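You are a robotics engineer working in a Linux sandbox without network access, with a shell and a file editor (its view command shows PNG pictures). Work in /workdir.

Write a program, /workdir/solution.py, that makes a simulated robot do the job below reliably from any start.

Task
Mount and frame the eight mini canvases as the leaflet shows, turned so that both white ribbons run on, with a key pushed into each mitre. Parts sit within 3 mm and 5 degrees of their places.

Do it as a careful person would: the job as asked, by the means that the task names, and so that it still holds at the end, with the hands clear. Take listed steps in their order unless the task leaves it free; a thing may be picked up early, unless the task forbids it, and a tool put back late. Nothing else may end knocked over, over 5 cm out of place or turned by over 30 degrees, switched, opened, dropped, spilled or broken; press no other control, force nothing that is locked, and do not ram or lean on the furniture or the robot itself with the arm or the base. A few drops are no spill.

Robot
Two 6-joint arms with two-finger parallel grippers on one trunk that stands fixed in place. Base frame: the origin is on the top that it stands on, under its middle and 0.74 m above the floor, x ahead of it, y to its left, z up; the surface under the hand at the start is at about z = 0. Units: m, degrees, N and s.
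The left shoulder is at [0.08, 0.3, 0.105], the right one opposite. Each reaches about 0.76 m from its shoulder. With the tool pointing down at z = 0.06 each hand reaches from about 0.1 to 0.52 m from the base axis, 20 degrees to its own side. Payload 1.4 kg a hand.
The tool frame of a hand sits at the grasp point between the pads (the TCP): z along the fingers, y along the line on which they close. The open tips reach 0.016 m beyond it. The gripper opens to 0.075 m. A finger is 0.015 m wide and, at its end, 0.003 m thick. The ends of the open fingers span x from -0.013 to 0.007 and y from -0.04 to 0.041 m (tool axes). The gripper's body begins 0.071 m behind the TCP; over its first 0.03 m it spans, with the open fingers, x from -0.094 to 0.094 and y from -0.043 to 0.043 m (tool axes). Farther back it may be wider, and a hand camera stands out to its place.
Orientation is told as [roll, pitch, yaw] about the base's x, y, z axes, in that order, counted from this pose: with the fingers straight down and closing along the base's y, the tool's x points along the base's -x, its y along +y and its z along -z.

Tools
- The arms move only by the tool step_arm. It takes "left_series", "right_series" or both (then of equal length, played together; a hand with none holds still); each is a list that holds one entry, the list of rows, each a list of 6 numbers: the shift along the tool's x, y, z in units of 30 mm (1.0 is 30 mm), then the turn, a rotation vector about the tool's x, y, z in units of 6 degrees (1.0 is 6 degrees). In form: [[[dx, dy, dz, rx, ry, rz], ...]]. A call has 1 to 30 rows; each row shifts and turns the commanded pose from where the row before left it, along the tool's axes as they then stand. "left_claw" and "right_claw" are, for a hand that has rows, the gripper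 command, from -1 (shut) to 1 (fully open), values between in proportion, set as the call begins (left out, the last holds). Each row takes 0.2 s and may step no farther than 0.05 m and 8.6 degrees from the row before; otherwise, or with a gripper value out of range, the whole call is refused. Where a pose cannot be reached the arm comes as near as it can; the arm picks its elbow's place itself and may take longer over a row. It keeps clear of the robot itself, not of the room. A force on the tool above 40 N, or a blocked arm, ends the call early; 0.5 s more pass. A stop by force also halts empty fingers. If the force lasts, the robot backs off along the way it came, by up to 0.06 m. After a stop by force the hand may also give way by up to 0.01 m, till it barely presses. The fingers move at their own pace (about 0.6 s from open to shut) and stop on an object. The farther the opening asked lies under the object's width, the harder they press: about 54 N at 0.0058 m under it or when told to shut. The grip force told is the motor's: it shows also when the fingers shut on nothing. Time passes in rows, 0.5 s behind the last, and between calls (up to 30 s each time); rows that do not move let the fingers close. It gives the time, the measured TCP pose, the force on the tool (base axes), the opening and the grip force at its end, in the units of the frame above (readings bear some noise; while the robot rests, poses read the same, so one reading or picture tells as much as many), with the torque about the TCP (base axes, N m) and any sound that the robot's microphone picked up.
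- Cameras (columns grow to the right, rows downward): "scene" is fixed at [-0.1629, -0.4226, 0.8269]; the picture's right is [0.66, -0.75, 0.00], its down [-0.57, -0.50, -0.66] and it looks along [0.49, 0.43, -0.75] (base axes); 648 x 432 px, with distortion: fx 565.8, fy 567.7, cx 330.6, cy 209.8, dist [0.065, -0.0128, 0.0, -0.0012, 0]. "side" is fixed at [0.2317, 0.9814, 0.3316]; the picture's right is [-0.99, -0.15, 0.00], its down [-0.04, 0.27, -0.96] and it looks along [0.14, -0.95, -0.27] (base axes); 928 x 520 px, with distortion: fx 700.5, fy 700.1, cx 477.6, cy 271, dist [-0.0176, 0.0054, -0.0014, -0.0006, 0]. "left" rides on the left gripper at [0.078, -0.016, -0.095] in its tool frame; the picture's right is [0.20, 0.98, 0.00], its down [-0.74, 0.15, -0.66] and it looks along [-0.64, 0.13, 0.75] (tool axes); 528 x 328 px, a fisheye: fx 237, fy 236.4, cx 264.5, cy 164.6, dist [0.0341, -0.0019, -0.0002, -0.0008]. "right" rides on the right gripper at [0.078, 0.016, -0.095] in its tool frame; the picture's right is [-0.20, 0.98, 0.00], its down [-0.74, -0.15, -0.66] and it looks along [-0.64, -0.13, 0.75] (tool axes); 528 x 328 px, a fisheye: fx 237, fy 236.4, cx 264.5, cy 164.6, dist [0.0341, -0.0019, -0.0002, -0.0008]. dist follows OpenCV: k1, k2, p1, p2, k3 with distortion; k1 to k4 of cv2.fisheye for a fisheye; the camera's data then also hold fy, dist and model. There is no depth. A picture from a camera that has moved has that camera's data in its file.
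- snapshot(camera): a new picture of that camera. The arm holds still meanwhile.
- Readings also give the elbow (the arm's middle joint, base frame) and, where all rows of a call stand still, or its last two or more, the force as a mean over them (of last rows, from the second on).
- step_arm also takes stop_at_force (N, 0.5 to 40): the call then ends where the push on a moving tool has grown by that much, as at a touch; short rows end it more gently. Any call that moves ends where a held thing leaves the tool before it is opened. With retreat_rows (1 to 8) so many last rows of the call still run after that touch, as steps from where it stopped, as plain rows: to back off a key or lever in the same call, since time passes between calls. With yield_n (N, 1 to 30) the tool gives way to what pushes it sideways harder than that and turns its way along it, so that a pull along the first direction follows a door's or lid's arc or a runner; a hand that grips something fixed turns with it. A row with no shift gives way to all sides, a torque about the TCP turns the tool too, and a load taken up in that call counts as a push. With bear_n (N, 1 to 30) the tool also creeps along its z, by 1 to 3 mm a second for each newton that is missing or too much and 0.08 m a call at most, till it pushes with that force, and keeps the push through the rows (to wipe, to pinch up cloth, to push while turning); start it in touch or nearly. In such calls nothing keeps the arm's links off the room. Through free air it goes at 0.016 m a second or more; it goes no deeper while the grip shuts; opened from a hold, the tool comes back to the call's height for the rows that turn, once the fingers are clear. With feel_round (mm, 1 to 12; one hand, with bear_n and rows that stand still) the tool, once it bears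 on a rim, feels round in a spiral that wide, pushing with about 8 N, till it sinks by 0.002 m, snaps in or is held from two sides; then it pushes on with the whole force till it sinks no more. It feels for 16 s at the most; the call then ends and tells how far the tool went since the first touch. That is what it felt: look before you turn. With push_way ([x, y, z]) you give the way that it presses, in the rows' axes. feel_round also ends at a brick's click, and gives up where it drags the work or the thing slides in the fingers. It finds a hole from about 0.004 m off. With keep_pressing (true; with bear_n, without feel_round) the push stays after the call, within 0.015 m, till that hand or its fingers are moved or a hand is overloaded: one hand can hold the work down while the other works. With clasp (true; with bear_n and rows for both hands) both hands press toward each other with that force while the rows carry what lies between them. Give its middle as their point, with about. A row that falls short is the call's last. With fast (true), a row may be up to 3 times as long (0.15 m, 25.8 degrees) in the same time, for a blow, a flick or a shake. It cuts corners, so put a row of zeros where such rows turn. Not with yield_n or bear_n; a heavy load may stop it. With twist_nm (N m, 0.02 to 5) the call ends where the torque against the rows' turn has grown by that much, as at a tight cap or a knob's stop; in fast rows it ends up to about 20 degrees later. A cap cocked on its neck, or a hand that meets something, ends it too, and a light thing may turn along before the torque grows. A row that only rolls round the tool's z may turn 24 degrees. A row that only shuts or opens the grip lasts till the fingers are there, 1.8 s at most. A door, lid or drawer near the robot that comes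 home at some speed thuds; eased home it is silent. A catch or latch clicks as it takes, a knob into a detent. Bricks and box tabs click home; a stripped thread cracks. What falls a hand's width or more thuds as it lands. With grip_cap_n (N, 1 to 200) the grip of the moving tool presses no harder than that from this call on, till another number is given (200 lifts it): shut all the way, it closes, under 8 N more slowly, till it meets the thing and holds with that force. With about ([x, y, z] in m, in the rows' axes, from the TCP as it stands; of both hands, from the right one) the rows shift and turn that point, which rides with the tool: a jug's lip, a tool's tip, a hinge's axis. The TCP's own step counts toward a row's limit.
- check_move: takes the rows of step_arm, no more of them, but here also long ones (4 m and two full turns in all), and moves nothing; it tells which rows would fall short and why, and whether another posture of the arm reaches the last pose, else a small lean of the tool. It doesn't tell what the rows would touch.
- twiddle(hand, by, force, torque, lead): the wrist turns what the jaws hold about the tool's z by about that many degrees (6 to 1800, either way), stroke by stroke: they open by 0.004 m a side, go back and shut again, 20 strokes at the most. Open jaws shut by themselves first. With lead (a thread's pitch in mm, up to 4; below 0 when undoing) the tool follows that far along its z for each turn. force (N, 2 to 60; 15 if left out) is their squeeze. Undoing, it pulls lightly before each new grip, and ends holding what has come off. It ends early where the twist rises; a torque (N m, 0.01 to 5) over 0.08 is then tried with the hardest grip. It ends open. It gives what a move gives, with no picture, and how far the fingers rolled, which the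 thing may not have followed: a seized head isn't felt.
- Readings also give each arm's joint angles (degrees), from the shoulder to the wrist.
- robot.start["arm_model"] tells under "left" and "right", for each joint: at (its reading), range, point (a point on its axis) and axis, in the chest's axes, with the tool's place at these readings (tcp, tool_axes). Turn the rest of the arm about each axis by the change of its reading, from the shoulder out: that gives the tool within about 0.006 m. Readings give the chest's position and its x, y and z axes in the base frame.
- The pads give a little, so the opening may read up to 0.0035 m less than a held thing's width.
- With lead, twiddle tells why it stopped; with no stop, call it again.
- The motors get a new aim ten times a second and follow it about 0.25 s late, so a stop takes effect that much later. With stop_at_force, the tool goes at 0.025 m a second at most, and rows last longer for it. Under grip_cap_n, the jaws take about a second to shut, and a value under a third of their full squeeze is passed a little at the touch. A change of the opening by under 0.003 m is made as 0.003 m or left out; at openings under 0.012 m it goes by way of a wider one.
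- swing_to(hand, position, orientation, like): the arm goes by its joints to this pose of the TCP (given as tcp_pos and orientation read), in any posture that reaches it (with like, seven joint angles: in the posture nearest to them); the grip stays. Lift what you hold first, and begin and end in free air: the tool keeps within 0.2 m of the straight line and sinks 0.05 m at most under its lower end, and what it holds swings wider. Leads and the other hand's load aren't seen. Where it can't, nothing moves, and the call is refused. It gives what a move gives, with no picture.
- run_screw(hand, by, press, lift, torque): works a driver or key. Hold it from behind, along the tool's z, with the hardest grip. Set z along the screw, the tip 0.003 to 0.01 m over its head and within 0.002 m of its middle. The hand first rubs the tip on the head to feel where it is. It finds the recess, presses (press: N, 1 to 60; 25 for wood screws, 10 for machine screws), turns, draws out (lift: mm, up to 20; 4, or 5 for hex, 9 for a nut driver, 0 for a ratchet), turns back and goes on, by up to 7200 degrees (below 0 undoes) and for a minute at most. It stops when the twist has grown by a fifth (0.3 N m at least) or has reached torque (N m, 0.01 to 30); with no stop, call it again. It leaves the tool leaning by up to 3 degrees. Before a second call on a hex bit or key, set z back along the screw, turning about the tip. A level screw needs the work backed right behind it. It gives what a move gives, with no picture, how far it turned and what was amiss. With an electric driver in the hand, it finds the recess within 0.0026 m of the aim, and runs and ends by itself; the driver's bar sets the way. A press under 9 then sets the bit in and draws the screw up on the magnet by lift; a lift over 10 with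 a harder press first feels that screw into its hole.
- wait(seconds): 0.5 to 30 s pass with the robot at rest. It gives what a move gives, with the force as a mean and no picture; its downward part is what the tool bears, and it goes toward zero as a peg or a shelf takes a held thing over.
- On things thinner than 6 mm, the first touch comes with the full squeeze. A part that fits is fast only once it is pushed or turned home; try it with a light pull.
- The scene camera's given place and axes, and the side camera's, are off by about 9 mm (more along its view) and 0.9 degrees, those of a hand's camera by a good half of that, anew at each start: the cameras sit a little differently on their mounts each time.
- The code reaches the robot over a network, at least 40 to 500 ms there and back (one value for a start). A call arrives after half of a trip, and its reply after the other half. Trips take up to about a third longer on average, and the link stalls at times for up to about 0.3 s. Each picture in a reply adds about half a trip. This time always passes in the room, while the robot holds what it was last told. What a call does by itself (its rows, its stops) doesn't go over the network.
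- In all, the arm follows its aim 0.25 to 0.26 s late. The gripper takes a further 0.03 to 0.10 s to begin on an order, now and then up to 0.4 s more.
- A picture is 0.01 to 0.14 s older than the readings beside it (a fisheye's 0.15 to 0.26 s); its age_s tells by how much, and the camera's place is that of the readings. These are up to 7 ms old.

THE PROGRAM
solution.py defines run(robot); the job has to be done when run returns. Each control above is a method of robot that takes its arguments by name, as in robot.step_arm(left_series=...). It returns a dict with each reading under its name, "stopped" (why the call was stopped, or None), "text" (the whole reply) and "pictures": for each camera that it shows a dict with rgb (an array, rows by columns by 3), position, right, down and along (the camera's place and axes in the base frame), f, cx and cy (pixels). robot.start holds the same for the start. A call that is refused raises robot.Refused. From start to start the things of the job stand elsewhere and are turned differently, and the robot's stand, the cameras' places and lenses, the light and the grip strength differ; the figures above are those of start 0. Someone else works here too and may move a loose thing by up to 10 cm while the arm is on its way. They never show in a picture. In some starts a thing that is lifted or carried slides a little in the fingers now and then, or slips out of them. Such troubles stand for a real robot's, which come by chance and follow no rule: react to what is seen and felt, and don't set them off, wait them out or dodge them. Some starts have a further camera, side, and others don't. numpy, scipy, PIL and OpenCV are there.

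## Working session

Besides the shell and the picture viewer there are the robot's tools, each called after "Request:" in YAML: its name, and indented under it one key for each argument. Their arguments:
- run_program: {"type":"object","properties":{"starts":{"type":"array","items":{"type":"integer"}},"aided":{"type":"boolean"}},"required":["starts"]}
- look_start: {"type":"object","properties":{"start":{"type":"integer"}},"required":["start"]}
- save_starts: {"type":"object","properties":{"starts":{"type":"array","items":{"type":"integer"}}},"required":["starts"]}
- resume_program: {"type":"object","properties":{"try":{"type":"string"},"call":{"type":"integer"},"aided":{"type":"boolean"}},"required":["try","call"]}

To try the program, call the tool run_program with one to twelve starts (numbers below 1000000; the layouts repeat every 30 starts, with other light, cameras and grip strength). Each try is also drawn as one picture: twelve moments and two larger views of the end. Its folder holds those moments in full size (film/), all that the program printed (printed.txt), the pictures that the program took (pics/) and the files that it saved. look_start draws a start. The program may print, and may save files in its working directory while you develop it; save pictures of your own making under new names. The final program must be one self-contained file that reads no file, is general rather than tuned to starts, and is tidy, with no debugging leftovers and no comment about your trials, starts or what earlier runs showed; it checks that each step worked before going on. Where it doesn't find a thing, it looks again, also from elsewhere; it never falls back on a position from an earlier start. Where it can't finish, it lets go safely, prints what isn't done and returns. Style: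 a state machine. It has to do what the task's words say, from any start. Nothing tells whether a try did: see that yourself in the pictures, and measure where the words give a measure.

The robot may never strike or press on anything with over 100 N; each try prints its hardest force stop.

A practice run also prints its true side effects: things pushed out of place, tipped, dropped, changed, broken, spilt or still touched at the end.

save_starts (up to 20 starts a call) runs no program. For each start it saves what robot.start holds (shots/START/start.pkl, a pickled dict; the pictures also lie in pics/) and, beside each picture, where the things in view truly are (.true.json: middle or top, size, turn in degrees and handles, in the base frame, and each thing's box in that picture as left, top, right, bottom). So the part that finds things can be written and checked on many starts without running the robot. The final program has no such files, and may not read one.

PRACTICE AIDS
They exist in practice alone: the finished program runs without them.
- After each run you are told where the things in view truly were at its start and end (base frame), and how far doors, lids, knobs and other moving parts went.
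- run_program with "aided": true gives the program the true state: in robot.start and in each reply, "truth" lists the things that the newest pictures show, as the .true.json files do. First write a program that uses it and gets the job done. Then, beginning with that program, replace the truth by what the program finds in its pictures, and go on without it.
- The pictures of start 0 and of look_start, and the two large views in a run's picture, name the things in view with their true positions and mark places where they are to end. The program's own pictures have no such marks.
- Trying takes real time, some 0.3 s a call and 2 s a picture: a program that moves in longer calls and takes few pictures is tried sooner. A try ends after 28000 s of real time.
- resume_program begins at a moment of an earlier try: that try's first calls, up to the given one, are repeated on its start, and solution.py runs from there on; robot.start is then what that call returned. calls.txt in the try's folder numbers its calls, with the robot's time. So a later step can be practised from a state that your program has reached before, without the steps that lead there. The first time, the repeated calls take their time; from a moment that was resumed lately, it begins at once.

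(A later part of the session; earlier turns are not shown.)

```bash
cd /workdir && cat src/d_shapes.py src/e_arm.py src/f_belief.py
```

```text
# --------------------------------------------------------------------------------------
# The kit and the hand as solid models. A part's origin is the middle of its underside
# --------------------------------------------------------------------------------------

BOARD_HALF, BOARD_TOP = (0.095, 0.160), 0.014
JIG_HALF, JIG_TOP, CLEAT_TOP, CLEAT_WIDTH = (0.1063, 0.1712), 0.0053, 0.0126, 0.0098
PLINTH_HALF, PLINTH_TOP, BLOCK_HALF, BLOCK_TOP = 0.021, 0.0223, 0.0161, 0.0293
DOWEL_RADIUS, DOWEL_TOP = 0.004, 0.031
BLOCKS = list(itertools.product((0.0325, -0.0325), (0.0975, 0.0325, -0.0325, -0.0975)))
DOWELS = [(a * x, b * y) for x, y in ((0.0825, 0.090), (0.035, 0.1475)) for a in (1, -1) for b in (1, -1)]
FRAME_HALF = (0.0825, 0.1475)  # to the bars' middle lines
BAR_MITRE = {"long bar": 0.147, "short bar": 0.082}  # from a bar's middle to that of a mitre
BAR_HALF_WIDTH, BAR_HEIGHT, MITRE_GAP, HOLE_RADIUS = 0.01292, 0.01985, 0.00013, 0.00456
BAR_HALF_LENGTH = {"long bar": 0.160, "short bar": 0.095}
BAR_HOLE = {"long bar": 0.090, "short bar": 0.035}
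SLOT_INSET = 0.00405  # from the middle of a mitre toward the frame's inside
SLOT_HALF, SLOT_WAIST, SLOT_FLOOR = (0.0122, 0.0070), 0.0037, 0.010
CANVAS_HALF, CANVAS_HEIGHT, CANVAS_SEAT = 0.0248, 0.0154, 0.022
KEY_HALF, KEY_WAIST, KEY_HEIGHT = (0.01187, 0.0064), 0.0035, 0.0178

# The leaflet leans back behind the board (board's axes). Where it stands along that plane has to be seen.
LEAFLET_PLANE, LEAFLET_HALF, LEAFLET_LENGTH = shift(0.227) @ turn(1, 30 * DEG), 0.21, 0.306
LEAFLET_PLACES = np.arange(-0.15, 0.1, 0.004)

# The leaflet's picture, seen from the robot: the far row, then the near one, from left to right.
# With each colour, how far its ribbon runs off the canvas's x axis at one edge, the middle and the other edge (mm).
RIBBONS = {"purple": (-17, -6, 8), "blue": (15, 15, 11), "teal": (2, -12, -16), "green": (-15, -7, 7),
           "pink": (-15, -10, 3), "red": (13, 14, 13), "orange": (4, -10, -15), "yellow": (-14, -4, 10)}
COLOURS = list(RIBBONS)

# Cross-sections of a finger: height, front edge, back edge, inner face, outer face (tool axes).
FINGER = np.array([(16, 7, -4.4, 0.2, 2.76), (6.2, 6.9, -13.5, 0.06, 4.57), (-11, 7, -28.8, 0.94, 7.56),
                   (-43, 7, -58, 2.96, 20.9), (-64, 7, -62, 3.5, 24)]) * MM
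FINGER_TIP = 0.016
FULL_OPENING = 0.075


def seats(kind, colour=None):
    """The places, in the board's axes, that such a part may take."""
    if kind == "canvas":
        return [flat(*BLOCKS[COLOURS.index(colour)], -90 * DEG, CANVAS_SEAT)]
    if kind == "long bar":
        return [flat(a * FRAME_HALF[0], 0, -a * 90 * DEG, BOARD_TOP) for a in (1, -1)]
    if kind == "short bar":
        return [flat(0, b * FRAME_HALF[1], (1 - b) * 90 * DEG, BOARD_TOP) for b in (1, -1)]
    x, y = np.add(FRAME_HALF, (BAR_MITRE["short bar"], BAR_MITRE["long bar"])) / 2 - SLOT_INSET * np.sqrt(0.5)
    return [flat(a * x, b * y, -a * b * 45 * DEG + flip, BOARD_TOP + SLOT_FLOOR)
            for a in (1, -1) for b in (1, -1) for flip in (0, np.pi)]


@functools.cache
def board_shape():
    shape = Shape()
    shape.prism(rectangle(*BOARD_HALF), JIG_TOP, BOARD_TOP, "board")
    shape.ring(rectangle(*BOARD_HALF), BOARD_TOP, 8 * MM)
    for x, y in BLOCKS:
        shape.prism(rectangle(PLINTH_HALF, PLINTH_HALF, x, y), BOARD_TOP, PLINTH_TOP, "board", 14 * MM)
        shape.prism(rectangle(BLOCK_HALF, BLOCK_HALF, x, y), PLINTH_TOP, BLOCK_TOP, "pale", 8 * MM)
    for x, y in DOWELS:
        shape.prism(circle(DOWEL_RADIUS, x, y), BOARD_TOP, DOWEL_TOP - MM, "dowel")
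        shape.ring(circle(DOWEL_RADIUS, x, y), BOARD_TOP, 5 * MM)
        shape.uprights(circle(DOWEL_RADIUS, x, y), BOARD_TOP, DOWEL_TOP - MM, 5 * MM)
    shape.prism(rectangle(*JIG_HALF), 0, JIG_TOP, "pale", 30 * MM)
    half = CLEAT_WIDTH / 2
    for a in (1, -1):
        for cleat in (rectangle(half, 0.120, a * (JIG_HALF[0] - half)),
                      rectangle(0.060, half, 0, a * (JIG_HALF[1] - half))):
            shape.prism(cleat, JIG_TOP, CLEAT_TOP, "pale")
            shape.ring(cleat, CLEAT_TOP, 25 * MM)
    return shape


@functools.cache
def bar_shape(kind):
    """A mitred bar along x, with its outer edge at +y, two holes and half a slot in each mitre."""
    shape, width = Shape(), BAR_HALF_WIDTH
    along, inward = unit(np.array([1.0, 1.0])), unit(np.array([-1.0, 1.0]))
    middle = np.array([BAR_MITRE[kind], 0])
    face, slot = middle + MITRE_GAP * inward, middle - SLOT_INSET * along
    neck, back = slot + MITRE_GAP * inward, slot + SLOT_HALF[0] * inward
    end = np.array([(face[0] - face[1] - width, -width), neck - SLOT_WAIST * along, back - SLOT_HALF[1] * along,
                    back + SLOT_HALF[1] * along, neck + SLOT_WAIST * along, (face[0] - face[1] + width, width)])
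    plain = end[2, 0]
    shape.prism(rectangle(plain, width), 0, BAR_HEIGHT, "bar")
    for sign in (1, -1):
        for piece in ([(plain, -width), *end[:3]], [end[2], end[3], (end[3, 0], width), (plain, width)],
                      [*end[3:], (end[3, 0], width)]):
            shape.prism(np.array(piece) * (sign, 1), 0, BAR_HEIGHT, "bar")
        shape.prism(end[1:5] * (sign, 1), 0, SLOT_FLOOR, "bar")
        corners = end * (sign, 1)
        for a, b in itertools.pairwise(corners):
            shape.edge((*a, BAR_HEIGHT), (*b, BAR_HEIGHT), 2 * MM)
        shape.edge((*corners[0], 0), (*corners[-1], 0), 4 * MM)
        shape.uprights(corners[[0, -1]], 0, BAR_HEIGHT, 4 * MM)
        hole = circle(HOLE_RADIUS, sign * BAR_HOLE[kind])
        shape.prism(hole, BAR_HEIGHT - 0.1 * MM, BAR_HEIGHT + 0.01 * MM, "hole")
        shape.ring(hole, BAR_HEIGHT, 5 * MM)
    for (x, y), z in itertools.product(end[[0, -1]], (0, BAR_HEIGHT)):
        shape.edge((-x, y, z), (x, y, z), 6 * MM)
    shape.landmarks = np.flatnonzero(np.hypot(abs(shape.points[:, 0]) - BAR_HOLE[kind], shape.points[:, 1]) < 0.006)
    return shape


@functools.cache
def canvas_shape(colour):
    shape = Shape()
    shape.prism(rectangle(CANVAS_HALF, CANVAS_HALF), 0, CANVAS_HEIGHT, colour, 4 * MM)
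    return shape


@functools.cache
def key_shape():
    shape, (x, y) = Shape(), KEY_HALF
    outline = np.array([(x, y), (0, KEY_WAIST), (-x, y), (-x, -y), (0, -KEY_WAIST), (x, -y)])
    shape.prism(outline[[0, 1, 4, 5]], 0, KEY_HEIGHT, "key")
    shape.prism(outline[1:5], 0, KEY_HEIGHT, "key")
    shape.ring(outline, 0, 2.5 * MM)
    shape.ring(outline, KEY_HEIGHT, 2.5 * MM)
    shape.uprights(outline, 0, KEY_HEIGHT, 3 * MM)
    return shape


@functools.cache
def hand_shape(opening):
    shape = Shape()
    for sign in (1, -1):
        levels = np.array([[(front, inner, z), (front, outer, z), (back, outer, z), (back, inner, z)]
                           for z, front, back, inner, outer in FINGER])
        levels = (levels + (0, opening / 2, 0)) * (1, sign, 1)
        for lower, upper in itertools.pairwise(levels):
            shape.solid(np.vstack([lower, upper]), "finger")
        for level, corner in itertools.product(range(3), (0, 1, 3)):
            shape.edge(levels[level, corner], levels[level + 1, corner], 3 * MM if level else 2 * MM)
        shape.edge(levels[0, 0], levels[0, 1], 0.7 * MM)
    shape.solid(list(itertools.product((-0.094, 0.009), (-0.065, 0.065), (-0.058, -0.075))), "finger")
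    return shape


# --------------------------------------------------------------------------------------
# An arm: where its tool truly is, and how to drive its soft, sticky joints
# --------------------------------------------------------------------------------------

BACKLASH = np.array([0.17, 0.07, 0.04, 0.07, 0.14, 0.08]) * DEG
FLEX = np.array([0, 0.06, 0, 0.35, 0.8, 0]) * DEG  # beyond the encoders, per N m
DRIFT = spread(0.45, 0.11)  # what the calibration leaves over; it changes with the posture
NUDGE_YIELD = np.array([0.8, 1.0, 1.0, 0.8, 0.65, 0.9])  # how much of a push beyond the friction is followed
READING_NOISE = spread(0.08, 0.06)
ROW_SHIFT, ROW_TURN = 0.048, 8.3 * DEG


class Interrupted(Exception):
    """A move was stopped or refused."""


class NoWay(Interrupted):
    """No clear way to a place was found; nothing has moved."""


class Arm:
    """`q` are the joints as read, `command` those that the motors were last told.

    The true tool pose follows from the readings by the calibration `state`: joint offsets,
    then small motions of the arm's foot, of the tool, and a drift that fades as the arm moves.
    """

    def __init__(self, robot, name, belief):
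        self.robot, self.name, self.belief = robot, name, belief
        self.side = 1 if name == "left" else -1
        self.state = np.zeros(24)
        self.state[[8, 10, 12, 14, 16]] = -1.8 * MM, -1.0 * DEG, -1.1 * MM, -1.3 * MM, -0.2 * DEG
        self.slack = np.zeros(6)
        self.trailing, self.breakaway = np.ones((2, 6)), np.ones((2, 6))
        self.read(robot.start)
        self.command = self.q
        self.load, self.load_width = None, 0.0
        self.nominal_mount = inv(forward(self.q, self.side)) @ Picture(robot.start["pictures"][name]).pose
        self.mount = self.nominal_mount
        prior = block_diag(np.diag((np.array([0.5, 0.4, 0.4, 3, 1.6, 2.6]) * DEG) ** 2),
                           spread((5, 5, 2.5), (0.2, 0.35, 0.01)), spread(0.4, 0.15), DRIFT)
        tie = np.eye(24)
        tie[6:9, :6] = -jacobian(self.q, self.side)[:3]
        belief.add(self, tie @ prior @ tie.T)

    def read(self, reply):
        rotation = Rotation.from_euler("xyz", reply[self.name + "_orientation"], degrees=True).as_matrix()
        told = np.delete(reply[self.name + "_joint angles"], 2) * DEG
        T = forward(told, self.side)
        gap = np.r_[reply[self.name + "_tcp_pos"] - T[:3, 3], to_vector(pose(rotation=rotation) @ DOWN @ inv(T))[3:]]
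        rates = jacobian(told, self.side)
        self.q = told + rates.T @ np.linalg.solve(rates @ rates.T + READING_NOISE / (0.04 * DEG) ** 2, gap)
        self.opening = reply[self.name + "_grip_width"]
        self.force = np.array(reply[self.name + "_ft_force"])

    def finger_gap(self):
        return self.load_width if self.load else max(self.opening, 0)

    def has_dropped(self):
        return self.load is not None and self.opening < self.load_width - 0.005

    # Calibration

    def correct(self, change):
        self.state += change

    def foot(self):
        return pose(shoulder(self.side)) @ from_vector(self.state[6:12]) @ pose(-shoulder(self.side))

    def bend(self, q):
        return self.state[:6] + self.slack + FLEX * weight_torques(q, self.side)

    def tool(self, q=None):
        """The true tool pose at these readings (the present ones if none are given)."""
        q = self.q if q is None else q
        return self.foot() @ forward(q + self.bend(q), self.side) @ from_vector(self.state[12:18] + self.state[18:])

    def joints(self, T):
        """The readings at which the tool is truly at T (..., 4, 4)."""
        q = backward(inv(self.foot()) @ T @ inv(from_vector(self.state[12:18] + self.state[18:])), self.side)
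        return q - self.bend(q - self.state[:6])

    def camera(self, q=None):
        return self.tool(q) @ self.mount

    def sensitivity(self):
        """How the tool moves, in its own axes, with each number of the calibration."""
        T = self.tool()
        to_tool = block_diag(T[:3, :3].T, T[:3, :3].T)
        return np.hstack([to_tool @ jacobian(self.q + self.state[:6], self.side),
                          carry_over(inv(T) @ pose(shoulder(self.side))), np.eye(6), np.eye(6)])

    # Driving

    def friction(self, q):
        """How far each joint trails its command."""
        band = np.tile(np.array([0.42, 0.35, 1.15, 1.3, 1.05, 0.88]) * DEG, np.shape(q)[:-1] + (1,))
        band[..., 1] += 0.14 * DEG * abs(weight_torques(q, self.side)[..., 1])
        return band

    def send(self, commands, opening=None):
        """Plays joint commands, one a row; steps that are too long take several rows."""
        rows, before = [], self.q
        for start, end in itertools.pairwise([self.command, *commands]):
            step = to_vector(inv(forward(start, self.side)) @ forward(end, self.side))
            n = int(max(np.linalg.norm(step[:3]) / ROW_SHIFT, np.linalg.norm(step[3:]) / ROW_TURN)) + 1
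            for a, b in itertools.pairwise(np.linspace(start, end, n + 1)):
                step = to_vector(inv(forward(a, self.side)) @ forward(b, self.side))
                rows.append(np.r_[step[:3] / 0.03, step[3:] / (6 * DEG)].tolist())
        options = {} if opening is None else {self.name + "_claw": float(min(2 * opening / FULL_OPENING - 1, 1))}
        for first in range(0, len(rows), 30):
            try:
                reply = self.robot.step_arm(**{self.name + "_series": [rows[first:first + 30]]}, **options)
            except self.robot.Refused as refusal:
                self.resume()
                raise Interrupted(str(refusal)) from refusal
            self.read(reply)
            if reply["stopped"] or "out of reach" in reply["text"] or self.has_dropped():
                self.moved(before)
                self.resume()
                raise Interrupted(reply["stopped"] or "the arm fell short or lost its load")
        self.command = commands[-1]
        self.moved(before)

    def moved(self, before):
        travel, drift = self.q - before, slice(self.block.stop - 6, self.block.stop)
        slack, self.slack = self.slack, np.clip(self.slack - travel, -BACKLASH, BACKLASH)
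        kept = 0.97 * np.exp(-np.linalg.norm(travel) / (40 * DEG))
        self.state[18:] *= kept
        self.belief.fade(drift, kept, DRIFT)
        play = self.sensitivity()[:, :6] * np.minimum(0.4 * abs(travel) + 0.2 * abs(self.slack - slack), 0.4 * BACKLASH)
        self.belief.covariance[drift, drift] += play @ play.T

    def follow(self, waypoints, pace=1.0, opening=None, free=True):
        """Goes through joint waypoints, each joint's command leading by its friction, and eases to a stop."""
        path = np.array([self.q, *waypoints])
        if np.isnan(path).any():
            raise NoWay
        tools = forward(path, self.side)
        shifts = np.linalg.norm(np.diff(tools[:, :3, 3], axis=0), axis=1) / 0.036
        turns = abs(np.diff(path, axis=0) / (np.array([6, 5, 6, 6, 6, 7.4]) * DEG)).max(1)
        rows = np.r_[0, np.cumsum(np.maximum(shifts, turns) / pace + 1e-6)]
        times = np.linspace(0, 1, int(np.ceil(rows[-1] * 1.15)) + 2)[1:]
        ramp = min(0.5, 2.0 / len(times))
        progress = np.where(times < 1 - ramp, times, 1 - ramp / 2 - (1 - times) ** 2 / (2 * ramp)) / (1 - ramp / 2)
        path = np.stack([np.interp(progress * rows[-1], rows, joint) for joint in path.T], 1)
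        lead, slack, leads = np.zeros(6), self.slack, []
        for step in np.diff(np.vstack([self.q, path]), axis=0):
            lead = np.clip(lead + step / (0.2 * DEG), -1, 1)
            slack = np.clip(slack - step, -BACKLASH, BACKLASH)
            leads.append(lead)
        band = self.friction(path)
        commands = path + leads * band * np.where(np.array(leads) > 0, *self.trailing)
        commands = np.clip(commands, JOINT_LOW + 0.3 * DEG, JOINT_HIGH - 0.3 * DEG)
        self.send([*commands, commands[-1]], opening)
        self.slack = slack
        if free:
            for way, sign in enumerate((1, -1)):
                trailed = np.clip(sign * (self.command - self.q) / band[-1], 0.3, 1.8)
                self.trailing[way] += 0.25 * (lead * sign == 1) * (trailed - self.trailing[way])

    def nudge(self, change):
        """Moves joints by a fraction of their friction, with a short push; it learns how hard that has to be."""
        before, band, signs = self.q, self.friction(self.q), np.sign(change)
        push = signs * (band * np.where(change > 0, *self.breakaway) + abs(change) / NUDGE_YIELD)
        self.send([before, before + push, before + push, before])
        missing = signs * (change - (self.q - before)) / NUDGE_YIELD / band
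        for way, sign in enumerate((1, -1)):
            self.breakaway[way] += (signs == sign) * np.clip(0.5 * missing, -0.08, 0.12)
        self.breakaway = np.clip(self.breakaway, 0.6, 1.7)

    def line(self, T, start=None):
        """Joint waypoints along the straight way to the true tool pose T."""
        start = self.tool() if start is None else start
        step = to_vector(inv(start) @ T)
        n = int(np.linalg.norm(step[:3]) / 0.008 + np.linalg.norm(step[3:]) / (5 * DEG)) + 1
        return self.joints(np.array([start @ from_vector(step * (i + 1) / n) for i in range(n)]))

    def glide(self, T, pace=0.5, opening=None, free=True):
        self.follow(self.line(T), pace, opening, free)

    def set_fingers(self, opening):
        """Moves the fingers while the joints rest without strain."""
        self.send([self.q] * 3, opening)

    def resume(self):
        """Sets the motors' command, which is not told and which rows only add to, to where the arm is."""
        T, self.command = forward(self.q, self.side), self.q
        angles = Rotation.from_matrix((T @ DOWN)[:3, :3]).as_euler("xyz", degrees=True)
        with contextlib.suppress(self.robot.Refused):
            self.read(self.robot.swing_to(hand=self.name, position=T[:3, 3].tolist(), orientation=angles.tolist()))
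            self.moved(self.command)
# --------------------------------------------------------------------------------------
# What is known of the arms, the cameras and the things, in one Kalman filter
# --------------------------------------------------------------------------------------

class Belief:
    """The joint covariance of all members. A member has a `block` and can `correct` itself."""

    def __init__(self):
        self.covariance = np.zeros((0, 0))
        self.members = []

    def add(self, member, covariance):
        member.block = slice(len(self.covariance), len(self.covariance) + len(covariance))
        self.covariance = block_diag(self.covariance, covariance)
        self.members.append(member)

    def fade(self, block, kept, covariance):
        """Keeps that share of what is known of a block; the rest goes back to a prior."""
        self.covariance[block] *= kept
        self.covariance[:, block] *= kept
        self.covariance[block, block] += (1 - kept ** 2) * covariance

    def loosen(self, member, covariance):
        self.covariance[member.block, member.block] += covariance

    def derive(self, member, rates):
        """The member's error becomes `rates` times the errors of all."""
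        change = np.eye(len(self.covariance))
        change[member.block] = rates
        self.covariance = change @ self.covariance @ change.T

    def update(self, rates, fit, firm=True):
        """Takes in a fit of motions that are `rates` times the errors of all."""
        gain = np.linalg.solve(fit.covariance, rates @ self.covariance).T
        change = gain @ fit.motion
        for member in self.members:
            member.correct(change[member.block])
        if firm:
            left = np.linalg.solve(fit.covariance @ fit.information + np.eye(len(rates)), fit.covariance)
            self.covariance -= gain @ (fit.covariance - left) @ gain.T
            self.covariance = (self.covariance + self.covariance.T) / 2


class Body:
    """A thing or a fixed camera. Its `pose` is in the base frame, or in the tool's while it is held."""

    def __init__(self, belief, shape=None):
        self.belief, self.shape = belief, shape
        self.pose = self.holder = None
        belief.add(self, np.zeros((6, 6)))

    def correct(self, change):
        if self.pose is not None:
            self.pose = self.pose @ from_vector(change)

    def place(self):
        return self.holder.tool() @ self.pose if self.holder else self.pose

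    def assume(self, T, covariance, anchor=None):
        """Forgets what was known: the body is at T, give or take, relative to an arm or body, if one is given."""
        self.pose, self.holder = T, None
        self.belief.derive(self, motion_rates(anchor, T) if anchor else 0)
        self.belief.loosen(self, covariance)


def motion_rates(member, T):
    """How a frame T that rides on an arm's tool or on a body moves with the errors of all."""
    rates = np.zeros((6, len(member.belief.covariance)))
    if isinstance(member, Arm):
        rates[:, member.block] = carry_over(inv(T) @ member.tool()) @ member.sensitivity()
        return rates
    rates[:, member.block] = carry_over(inv(T) @ member.place())
    return rates + motion_rates(member.holder, T) if member.holder else rates
```

```bash
cd /workdir && cat src/g_scene.py src/h_planner.py
```

```text
# --------------------------------------------------------------------------------------
# The scene: the board and the parts, followed with the hand cameras
# --------------------------------------------------------------------------------------

ON_TABLE = spread((0, 0, 0.2), (0.08, 0.08, 0))
MODEL_ERROR = spread(0.07, 0.05)


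def lying(shift_mm, turn_deg):
    """The covariance of a thing that lies on the table."""
    return ON_TABLE + spread((shift_mm, shift_mm, 0), (0, 0, turn_deg))


class Part(Body):
    """`seat` is its place in the board's axes, from the time that it has been put there."""

    def __init__(self, belief, kind, colour=None):
        if kind == "canvas":
            shape, self.size = canvas_shape(colour), (CANVAS_HALF, CANVAS_HALF, CANVAS_HEIGHT)
        elif kind == "key":
            shape, self.size = key_shape(), (*KEY_HALF, KEY_HEIGHT)
        else:
            shape, self.size = bar_shape(kind), (BAR_HALF_LENGTH[kind], BAR_HALF_WIDTH, BAR_HEIGHT)
        super().__init__(belief, shape)
        self.kind, self.colour, self.seat = kind, colour, None
        self.setbacks = self.detours = 0
        self.material = colour or kind.split()[-1]
        self.name = f"{colour} canvas" if colour else kind

    def box(self, T=None):
        x, y, height = self.size
        return (self.place() if T is None else T) @ shift(z=height / 2), (x, y, height / 2)


class Scene:
    def __init__(self, robot):
        self.robot, self.belief = robot, Belief()
        self.arms = [Arm(robot, name, self.belief) for name in ("left", "right")]
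        self.board = Body(self.belief, board_shape())
        self.leaflet_places = LEAFLET_PLACES
        self.parts = [Part(self.belief, "canvas", colour) for colour in COLOURS]
        self.parts += [Part(self.belief, kind) for kind in ["short bar"] * 2 + ["long bar"] * 2 + ["key"] * 4]

    def other(self, arm):
        return self.arms[arm is self.arms[0]]

    def known(self):
        return [body for body in [self.board] + self.parts if body.pose is not None]

    def snapshot(self, arm):
        picture = Picture(self.robot.snapshot(camera=arm.name)["pictures"][arm.name])
        picture.pose = arm.camera()
        return picture

    def find_mount(self, arm, picture):
        """Finds how the camera sits on the hand from the outline of the open fingers."""
        picture.pose = arm.nominal_mount
        lever = carry_over(arm.nominal_mount)
        fit = Fit(picture, [(hand_shape(FULL_OPENING), np.eye(4))], lever @ spread((3, 3, 6), 0.35) @ lever.T)
        if fit.shares[0] > 0.6:
            arm.mount = inv(fit.pose()) @ arm.nominal_mount
        return fit.shares[0] > 0.6

    def hiding(self, arm, but=()):
        """What may hide things from this arm's camera."""
        hand = (hand_shape(round(arm.finger_gap(), 4)), arm.tool())
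        return [hand] + [(body.shape, body.place()) for body in self.known() if body not in but]

    def match(self, arm, picture, bodies):
        picture.pose = arm.camera()
        rates = np.vstack([motion_rates(body, body.place()) - motion_rates(arm, body.place()) for body in bodies])
        covariance = rates @ self.belief.covariance @ rates.T + block_diag(*[MODEL_ERROR] * len(bodies))
        return rates, Fit(picture, [(body.shape, body.place()) for body in bodies], covariance,
                          self.hiding(arm, bodies))

    def observe(self, arm, picture, bodies, least=0.45):
        """Corrects the belief with those of the bodies that the picture shows, and returns them."""
        bodies, settled = list(bodies), False
        while bodies:
            rates, fit = self.match(arm, picture, bodies)
            shown = [body for body, share, count in zip(bodies, fit.shares, fit.counts) if share > least and count > 7]
            if not shown:
                break
            if len(shown) < len(fit.outlines):
                bodies = shown
                continue
            settled = settled or abs(fit.motion.reshape(-1, 6) / np.repeat((2 * MM, DEG), 3)).max() < 1
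            self.belief.update(rates, fit, firm=settled)
            if settled:
                return shown
            settled = True
        return []

    def recheck(self, arm, picture, part, leeway):
        """Tells whether the part has plainly moved, by no more than the leeway; the belief then goes with it."""
        _, tight = self.match(arm, picture, [part])
        loose = Fit(picture, tight.bodies, tight.covariance + leeway, tight.others)
        doubt = tight.covariance + np.linalg.solve(loose.covariance @ loose.information + np.eye(6), loose.covariance)
        surprise = loose.motion @ np.linalg.solve(doubt, loose.motion)
        moved = surprise > 30 and loose.counts[0] > 12 and loose.shares[0] > max(0.55, tight.shares[0] - 0.02)
        if moved:
            part.correct(loose.motion)
            self.belief.loosen(part, leeway / 4)
        return moved

    def nearby(self, arm, reach=0.24):
        """The known things near a hand's camera."""
        camera = arm.camera()[:3, 3]
        near = [part for part in self.parts if part.pose is not None
                and box_distance(camera[None], [part.box()])[0] < reach]
        return [self.board] + near


def box_distance(points, boxes):
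    """How far each point is from the nearest of the (pose, half sizes) boxes."""
    frames, halves = np.array([T for T, _ in boxes]), np.array([half for _, half in boxes])
    local = points @ frames[:, :3, :3] - frames[:, None, :3, 3] @ frames[:, :3, :3]
    beyond = abs(local) - halves[:, None]
    return (np.sqrt((np.maximum(beyond, 0) ** 2).sum(-1)) + np.minimum(beyond.max(-1), 0)).min(0)


# --------------------------------------------------------------------------------------
# Planning: clearances, ways through the air, grips
# --------------------------------------------------------------------------------------

PARKED = np.array([0, -30, 100, 70, 90, 0]) * DEG
PINCH = np.array([-0.001, 0, 0.011])  # the middle of the pads' ends, in the tool's axes
TIP_HEIGHT = {"canvas": 0.005, "long bar": 0.007, "short bar": 0.007, "key": 0.0105}
PICK_GAP, NARROW_GAP, RELEASE_GAP = 0.016, 0.008, 0.006  # how much wider than the part the fingers stand
PICK_HOVER, PLACE_HOVER = 0.05, 0.04
AIR_GAP, TIGHT_GAP = 0.012, 0.0012

ARM_BALLS = {  # link: balls (x, y, z, radius) with some room to spare
    1: np.array([(0, 0, z, 0.05) for z in (0.06, 0.12, 0.18, 0.264)]),
    2: np.array([(-0.06, 0, z, 0.045) for z in (0.04, 0.11, 0.18, 0.245)]),
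    3: np.array([(0, 0, 0.04, 0.045), (-0.05, 0, 0.074, 0.042), (-0.09, 0, 0.074, 0.042)]),
}
UPPER_ARM_GIRTH = (0, 0.066, 0.17), (0.037, 0.025, 0.025)  # its radius along its length, toward the hand


@functools.cache
def hand_balls(opening, side):
    balls = [(x, y, -0.085, 0.032) for x in (-0.066, -0.043, -0.02) for y in (-0.035, 0.035)]
    balls += [(-0.044, 0, -0.13, 0.042), (-0.044, 0, -0.166, 0.042),
              (0.083, -0.017 * side, -0.101, 0.022), (0.035, -0.01 * side, -0.118, 0.018)]
    for z in (0.0148, 0.011, 0.006, -0.002, -0.011, -0.025, -0.043, -0.064):
        front, back, inner, outer = (np.interp(-z, -FINGER[:, 0], FINGER[:, i]) for i in range(1, 5))
        radius = (outer - inner) / 2
        balls += [(x, sign * (opening / 2 + inner + radius), z, radius)
                  for x in np.linspace(front - radius, (back if z > -0.06 else -0.094) + radius, 3) for sign in (1, -1)]
    return np.array(balls)


def load_balls(part, in_hand):
    """Points round a part that is held at this pose in the tool's axes."""
    x, y, height = part.size
    points = list(itertools.product(np.linspace(-x, x, 2 + int(x / 0.012)), (-y, y), (0, height)))
    return np.c_[apply(in_hand, points), np.zeros(len(points))]


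def arm_balls(arm, q, hand):
    """The balls (postures, n, 4) of an arm whose hand is covered by the balls `hand`; these come last."""
    frames, placed = links(q + arm.bend(q), arm.side), []
    for link, balls in [*ARM_BALLS.items(), (6, hand)]:
        T = arm.foot() @ frames[link]
        centres = balls[:, :3] @ T[:, :3, :3].transpose(0, 2, 1) + T[:, None, :3, 3]
        placed.append(np.concatenate([centres, np.broadcast_to(balls[:, 3:], (len(q), len(balls), 1))], -1))
    return np.concatenate(placed, 1)


def ball_gaps(a, b):
    return (np.linalg.norm(a[:, :, None, :3] - b[:, None, :, :3], axis=-1) - a[:, :, None, 3] - b[:, None, :, 3]
            ).min((1, 2))


def standing(x, y, half_x, half_y, height):
    return shift(x, y, height / 2), (half_x, half_y, height / 2)


def bench_boxes(scene):
    """What stands round the board: the walls, the leaflet and the neighbouring kit's leaflet.

    While the board's place is unknown, all beyond the space between the arms counts as taken.
    """
    if scene.board.pose is None:
        return [standing(0.99, 0, 0.5, 2, 0.12), standing(1.05, 0, 0.5, 2, 2),
                standing(0, -0.91, 2, 0.5, 2), standing(0, 0.91, 2, 0.5, 2)]
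    boxes = [standing(0.925, 0, 0.5, 2, 2), standing(0, -1.11, 2, 0.5, 2)]
    for low, high in (scene.leaflet_places[[0, -1]] + (-LEAFLET_HALF, LEAFLET_HALF), (0.41, 1.0)):
        y, half = (low + high) / 2, (high - low) / 2 + 0.003
        boxes += [(LEAFLET_PLANE @ shift(0.018, y, LEAFLET_LENGTH / 2), (0.02, half, LEAFLET_LENGTH / 2)),
                  standing(0.37, y, 0.06, half, 0.12), standing(0.33, y, 0.1, half, 0.005)]
    return [(scene.board.pose @ T, half) for T, half in boxes]


def board_boxes(board):
    boxes = [standing(0, 0, *JIG_HALF, BOARD_TOP)]
    boxes += [standing(x, y, 0.017, 0.017, BLOCK_TOP) for x, y in BLOCKS]
    boxes += [standing(x, y, 0.004, 0.004, DOWEL_TOP) for x, y in DOWELS]
    return [(board @ T, half) for T, half in boxes]


def robot_boxes():
    """The leaning mast with its foot, and the arms' feet. The controller takes their plates for taller than they are."""
    boxes = [(shift(0.028) @ turn(1, -21 * DEG), (0.018, 0.016, 1)), standing(0, 0, 0.043, 0.043, 0.05)]
    return boxes + [standing(*shoulder(side)[:2], *size) for side in (1, -1)
                    for size in ((0.033, 0.033, 0.13), (0.024, 0.095, 0.049))]


class Room:
    """What an arm has to keep clear of. With `parked`, the other arm is taken to be out of the way."""

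    def __init__(self, scene, arm, without=(), parked=False):
        self.arm, other = arm, scene.other(arm)
        self.robot, self.tall = robot_boxes(), bench_boxes(scene)
        self.low = [standing(*shoulder(side)[:2], 0.038, 0.1, 0.004) for side in (1, -1)]
        self.low += [part.box() for part in scene.parts if part.pose is not None and not part.holder
                     and part not in without]
        if scene.board.pose is not None:
            self.low += board_boxes(scene.board.pose)
        body = hand_balls(FULL_OPENING, other.side)
        self.other = arm_balls(other, (PARKED if parked else other.q)[None], np.vstack([body[:10], body[10::7]]))

    def gaps(self, q, opening, load=None):
        """The least clearance at each of the postures q.

        The table, whose height is sure, may come nearer than other things; the robot itself has to stay farther off.
        """
        hand = hand_balls(round(opening, 3), self.arm.side)
        hand = hand if load is None else np.vstack([hand, load])
        balls = arm_balls(self.arm, q, hand)
        centres, radii = balls[..., :3].reshape(-1, 3), balls[..., 3].ravel()
        gaps = np.minimum(box_distance(centres, self.tall) - radii, 6 * (centres[:, 2] - radii - 0.002))
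        low = centres[:, 2] - radii < 0.08
        if low.any():
            gaps[low] = np.minimum(gaps[low], box_distance(centres[low], self.low) - radii[low])
        outer, upper_arm = balls[:, 4:], links(q, self.arm.side)[1]
        local = (outer[..., :3] - upper_arm[:, None, :3, 3]) @ upper_arm[:, :3, :3]
        along = np.clip(local[..., 2], 0, 0.17)
        own = np.hypot(np.hypot(local[..., 0], local[..., 1]), local[..., 2] - along) - np.interp(along, *UPPER_ARM_GIRTH)
        own = np.minimum(own, box_distance(outer[..., :3].reshape(-1, 3), self.robot).reshape(len(q), -1))
        return np.minimum.reduce([gaps.reshape(len(q), -1).min(1), ball_gaps(balls, self.other) - 0.01,
                                  ((own - outer[..., 3]).min(1) - 0.011) / 3])

    def is_free(self, path, opening, load):
        """Whether a way through joint waypoints is clear and keeps above the things on the table."""
        steps = [np.linspace(a, b, int(abs((b - a) * (1, 1, 1, 0.6, 0.5, 0.4)).max() / (2.5 * DEG)) + 2)
                 for a, b in itertools.pairwise(path)]
        q = np.vstack(steps)
        hand = hand_balls(round(opening, 3), self.arm.side)
        balls = arm_balls(self.arm, q, hand if load is None else np.vstack([hand, load]))
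        heights = (balls[..., 2] - balls[..., 3]).min(1)
        if heights.min() < min(0.045, heights[0], heights[-1]) - 0.002:
            return False
        least = min(AIR_GAP, self.gaps(q[[0, -1]], opening, load).min() - 0.001)
        return all(self.gaps(q[first::3], opening, load).min() >= least for first in range(min(3, len(q))))

    def way(self, start, goal, opening, load=None):
        """Joint waypoints from start to goal, or None."""
        def raised(q, angle):
            return q - np.array([0, 1, 0, -0.6, 0, 0]) * angle * DEG

        def length(path):
            return np.linalg.norm(np.diff(path, axis=0) * (1, 1, 0.8, 0.5, 0.5, 0.4), axis=1).sum()

        chance, middle = np.random.default_rng(0), (start + goal) / 2
        paths = [[], *([raised(middle, a)] for a in (5, 12)), *([raised(start, a), raised(goal, a)] for a in (6, 14))]
        for _ in range(150):
            ends = [q + chance.random() * (PARKED - q) * (0, 1, 1, 1, 1, 0) for q in (start, goal)]
            ends = np.array(ends) + chance.normal(size=(2, 6)) * np.array([12, 6, 8, 8, 5, 20]) * DEG
            paths.append(list(ends) if chance.random() < 0.6 else [ends.mean(0)])
        paths = [np.array([start, *np.clip(np.reshape(vias, (-1, 6)), JOINT_LOW + 3 * DEG, JOINT_HIGH - 3 * DEG), goal])
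                 for vias in paths]
        return next((path[1:] for path in sorted(paths, key=length) if self.is_free(path, opening, load)), None)


def strain(q):
    """How awkward postures are: infinite beyond the arm's limits, small in the middle of them."""
    margin = np.minimum(q - JOINT_LOW, JOINT_HIGH - q).min(-1)
    bend = q[..., 2] - np.arctan2(FOREARM_DROP, FOREARM)
    cost = (np.maximum(0, 1 - margin / (12 * DEG)) ** 2 + 3 * np.maximum(0, 1 - bend / (55 * DEG)) ** 2
            + 0.5 * ((q[..., 4] - np.pi / 2) / (45 * DEG)) ** 2 + 0.1 * (q[..., 1] / (60 * DEG)) ** 2)
    return np.where((margin > 2.5 * DEG) & (bend > 10 * DEG), cost, np.inf)


@functools.cache
def grips(kind, tip_height):
    """Tool poses in a part's axes, and what speaks against each. Skew ones only serve to fetch a part."""
    yaws = {"canvas": [a + b for a in (0, 90, 180, 270) for b in (0, -12, 12, -24, 24)],
            "key": range(0, 360, 15)}.get(kind, (0, 180))
    offsets = {"canvas": {0: 0, 0.016: 1.0}, "key": {0: 0},
               "long bar": {0.025: 0, 0.045: 0.3, 0: 0.5, 0.065: 0.8, -0.025: 1.0, -0.05: 1.5, 0.105: 4, -0.09: 4},
               "short bar": {0: 0, 0.02: 0.3, -0.02: 0.2, 0.045: 2}}[kind]
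    tips = np.array([(FINGER[0, i], 0, FINGER_TIP) for i in (1, 2)])
    poses, costs = [], []
    for yaw, pitch, offset in itertools.product(yaws, (0, -10, -20, -32, -42, 10, 20, 28, 36, 43, 48), offsets):
        tilted = DOWN @ turn(1, -pitch * DEG)
        x, z = apply(tilted, PINCH)[0], apply(tilted, tips)[:, 2].min()
        skew = abs(wrap(yaw, 90))
        if skew < 15 or not offset:
            poses.append(turn(2, yaw * DEG) @ shift(-x - offset, 0, tip_height - z) @ tilted)
            costs.append(offsets[offset] + (pitch / 30) ** 2 + (skew > 0) * (0.6 + 0.02 * min(skew, 24)))
    return np.array(poses), np.array(costs)


def grip_width(part, grip):
    return abs(grip[..., :3, 1]) @ (np.array(part.size) * (2, 2, 1))


def is_square(part, grip):
    """Whether the pads lie on the faces by which the part is put on."""
    faces = {"canvas": [0, 1], "key": [0]}.get(part.kind, [1])
    return abs(grip[..., faces, 1]).max(-1) > np.cos(5 * DEG)


def pick_poses(tool):
    """From the hover down to the grip, along the fingers."""
    return tool[..., None, :, :] @ np.array([shift(z=-PICK_HOVER * share) for share in (1, 0.3, 0)])


def place_poses(tool):
    """From the hover straight down to the place."""
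    return np.array([shift(z=PLACE_HOVER * share) for share in (1, 0.3, 0)]) @ tool[..., None, :, :]


def is_toppled(T):
    return tilt_of(T) > 50 * DEG


# An arm takes a part with a grip (a tool pose in the part's axes) and puts it at a goal. That is
# one of the part's seats or, with `seat` None, a free spot on the table.
Carry = collections.namedtuple("Carry", "cost arm grip goal seat")


class Planner:
    """Finds the easiest way to bring a part to one of the seats."""

    def __init__(self, scene, part, seats):
        self.part, self.seats = part, seats
        self.rooms = {arm: Room(scene, arm, [part], parked=True) for arm in scene.arms}
        self.goals = np.array([scene.board.pose @ seat @ shift(z=0.004 * (part.kind == "key")) for seat in seats])
        self.grips, costs = grips(part.kind, TIP_HEIGHT[part.kind])
        self.grip_costs = costs + 0.3 * part.setbacks * np.random.default_rng(part.setbacks).random(len(costs))

    def costs(self, arm, poses, grips, taking, thorough=True):
        """How hard it is to take or put the part at each pose with each grip; `thorough` minds what is in the way."""
        q = arm.joints((pick_poses if taking else place_poses)(poses[:, None] @ grips))
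        costs = strain(q).max(-1) * (0.5 if taking else 1)
        openings = grip_width(self.part, grips).round(3) + (NARROW_GAP if taking else RELEASE_GAP)
        for opening in np.unique(openings) if thorough else ():
            able = np.isfinite(costs) & (openings == opening)
            if able.any():
                gaps = self.rooms[arm].gaps(q[able].reshape(-1, 6), opening).reshape(able.sum(), -1).min(1)
                costs[able] += np.where(gaps > TIGHT_GAP, taking * np.maximum(0, 1 - gaps / 0.007), np.inf)
        return costs

    def holds(self):
        """The ways to have the part in a hand: an arm, its grips, and their costs."""
        part, poses, costs = self.part, self.grips, self.grip_costs
        if part.holder:
            return [(part.holder, inv(part.pose)[None], np.zeros(1))]
        if is_toppled(part.pose):
            middle = apply(part.pose, (0, 0, part.size[2] / 2))
            poses, costs = grips(part.kind, 0.004)
            poses = inv(part.pose) @ flat(*middle[:2], np.arctan2(*part.pose[1::-1, 0]), middle[2] - part.size[1]) @ poses
        return [(arm, poses, costs + self.costs(arm, part.pose[None], poses, True)[0]) for arm in self.rooms]

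    def best(self, holds, goals):
        """The easiest carry to one of the goals, with that goal's index in place of a seat."""
        carries = [Carry(np.inf, None, None, None, 0)]
        for arm, poses, costs in holds:
            able = np.isfinite(costs)
            if able.any():
                totals = costs[able] + self.costs(arm, goals, poses[able], False)
                goal, grip = np.unravel_index(totals.argmin(), totals.shape)
                carries.append(Carry(totals[goal, grip], arm, poses[able][grip], goals[goal], goal))
        return min(carries, key=lambda carry: carry.cost)

    def direct(self):
        holds = [(arm, poses, np.where(is_square(self.part, poses), costs, np.inf)) for arm, poses, costs in self.holds()]
        carry = self.best(holds, self.goals)
        return carry._replace(seat=self.seats[carry.seat])

    def by_way_of(self, spots, clutter):
        """The easiest carry to one of the spots, counting what it takes to go on from there."""
        holds = [(arm, poses[np.isfinite(costs)], costs[np.isfinite(costs)]) for arm, poses, costs in self.holds()]
        square = is_square(self.part, self.grips)
        seating = {arm: self.grip_costs[square] + self.costs(arm, self.goals, self.grips[square], False).min(0)
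                   for arm in self.rooms}

        def total(index, thorough):
            there = np.min([(costs + self.costs(arm, spots[index], poses, False, thorough)).min(1, initial=np.inf)
                            for arm, poses, costs in holds], 0)
            level = np.array([flat(*T[:2, 3], np.arctan2(*T[1::-1, 0])) for T in spots[index]])
            onward = np.min([(seating[arm] + self.costs(arm, level, self.grips[square], True, thorough)).min(1)
                             for arm in self.rooms], 0)
            unfinished = 8 + 10 * np.linalg.norm(level[:, :2, 3] - (0.25, 0), axis=1)
            return 0.8 + 0.4 * there + np.minimum(onward, unfinished) + clutter[index]

        bounds, cost, best = total(slice(None), False), np.inf, 0
        for i in np.argsort(bounds)[:30]:
            if bounds[i] < cost:
                cost, best = min((cost, best), (total([i], True)[0], i))
        return self.best(holds, spots[[best]])._replace(cost=cost, seat=None)
```

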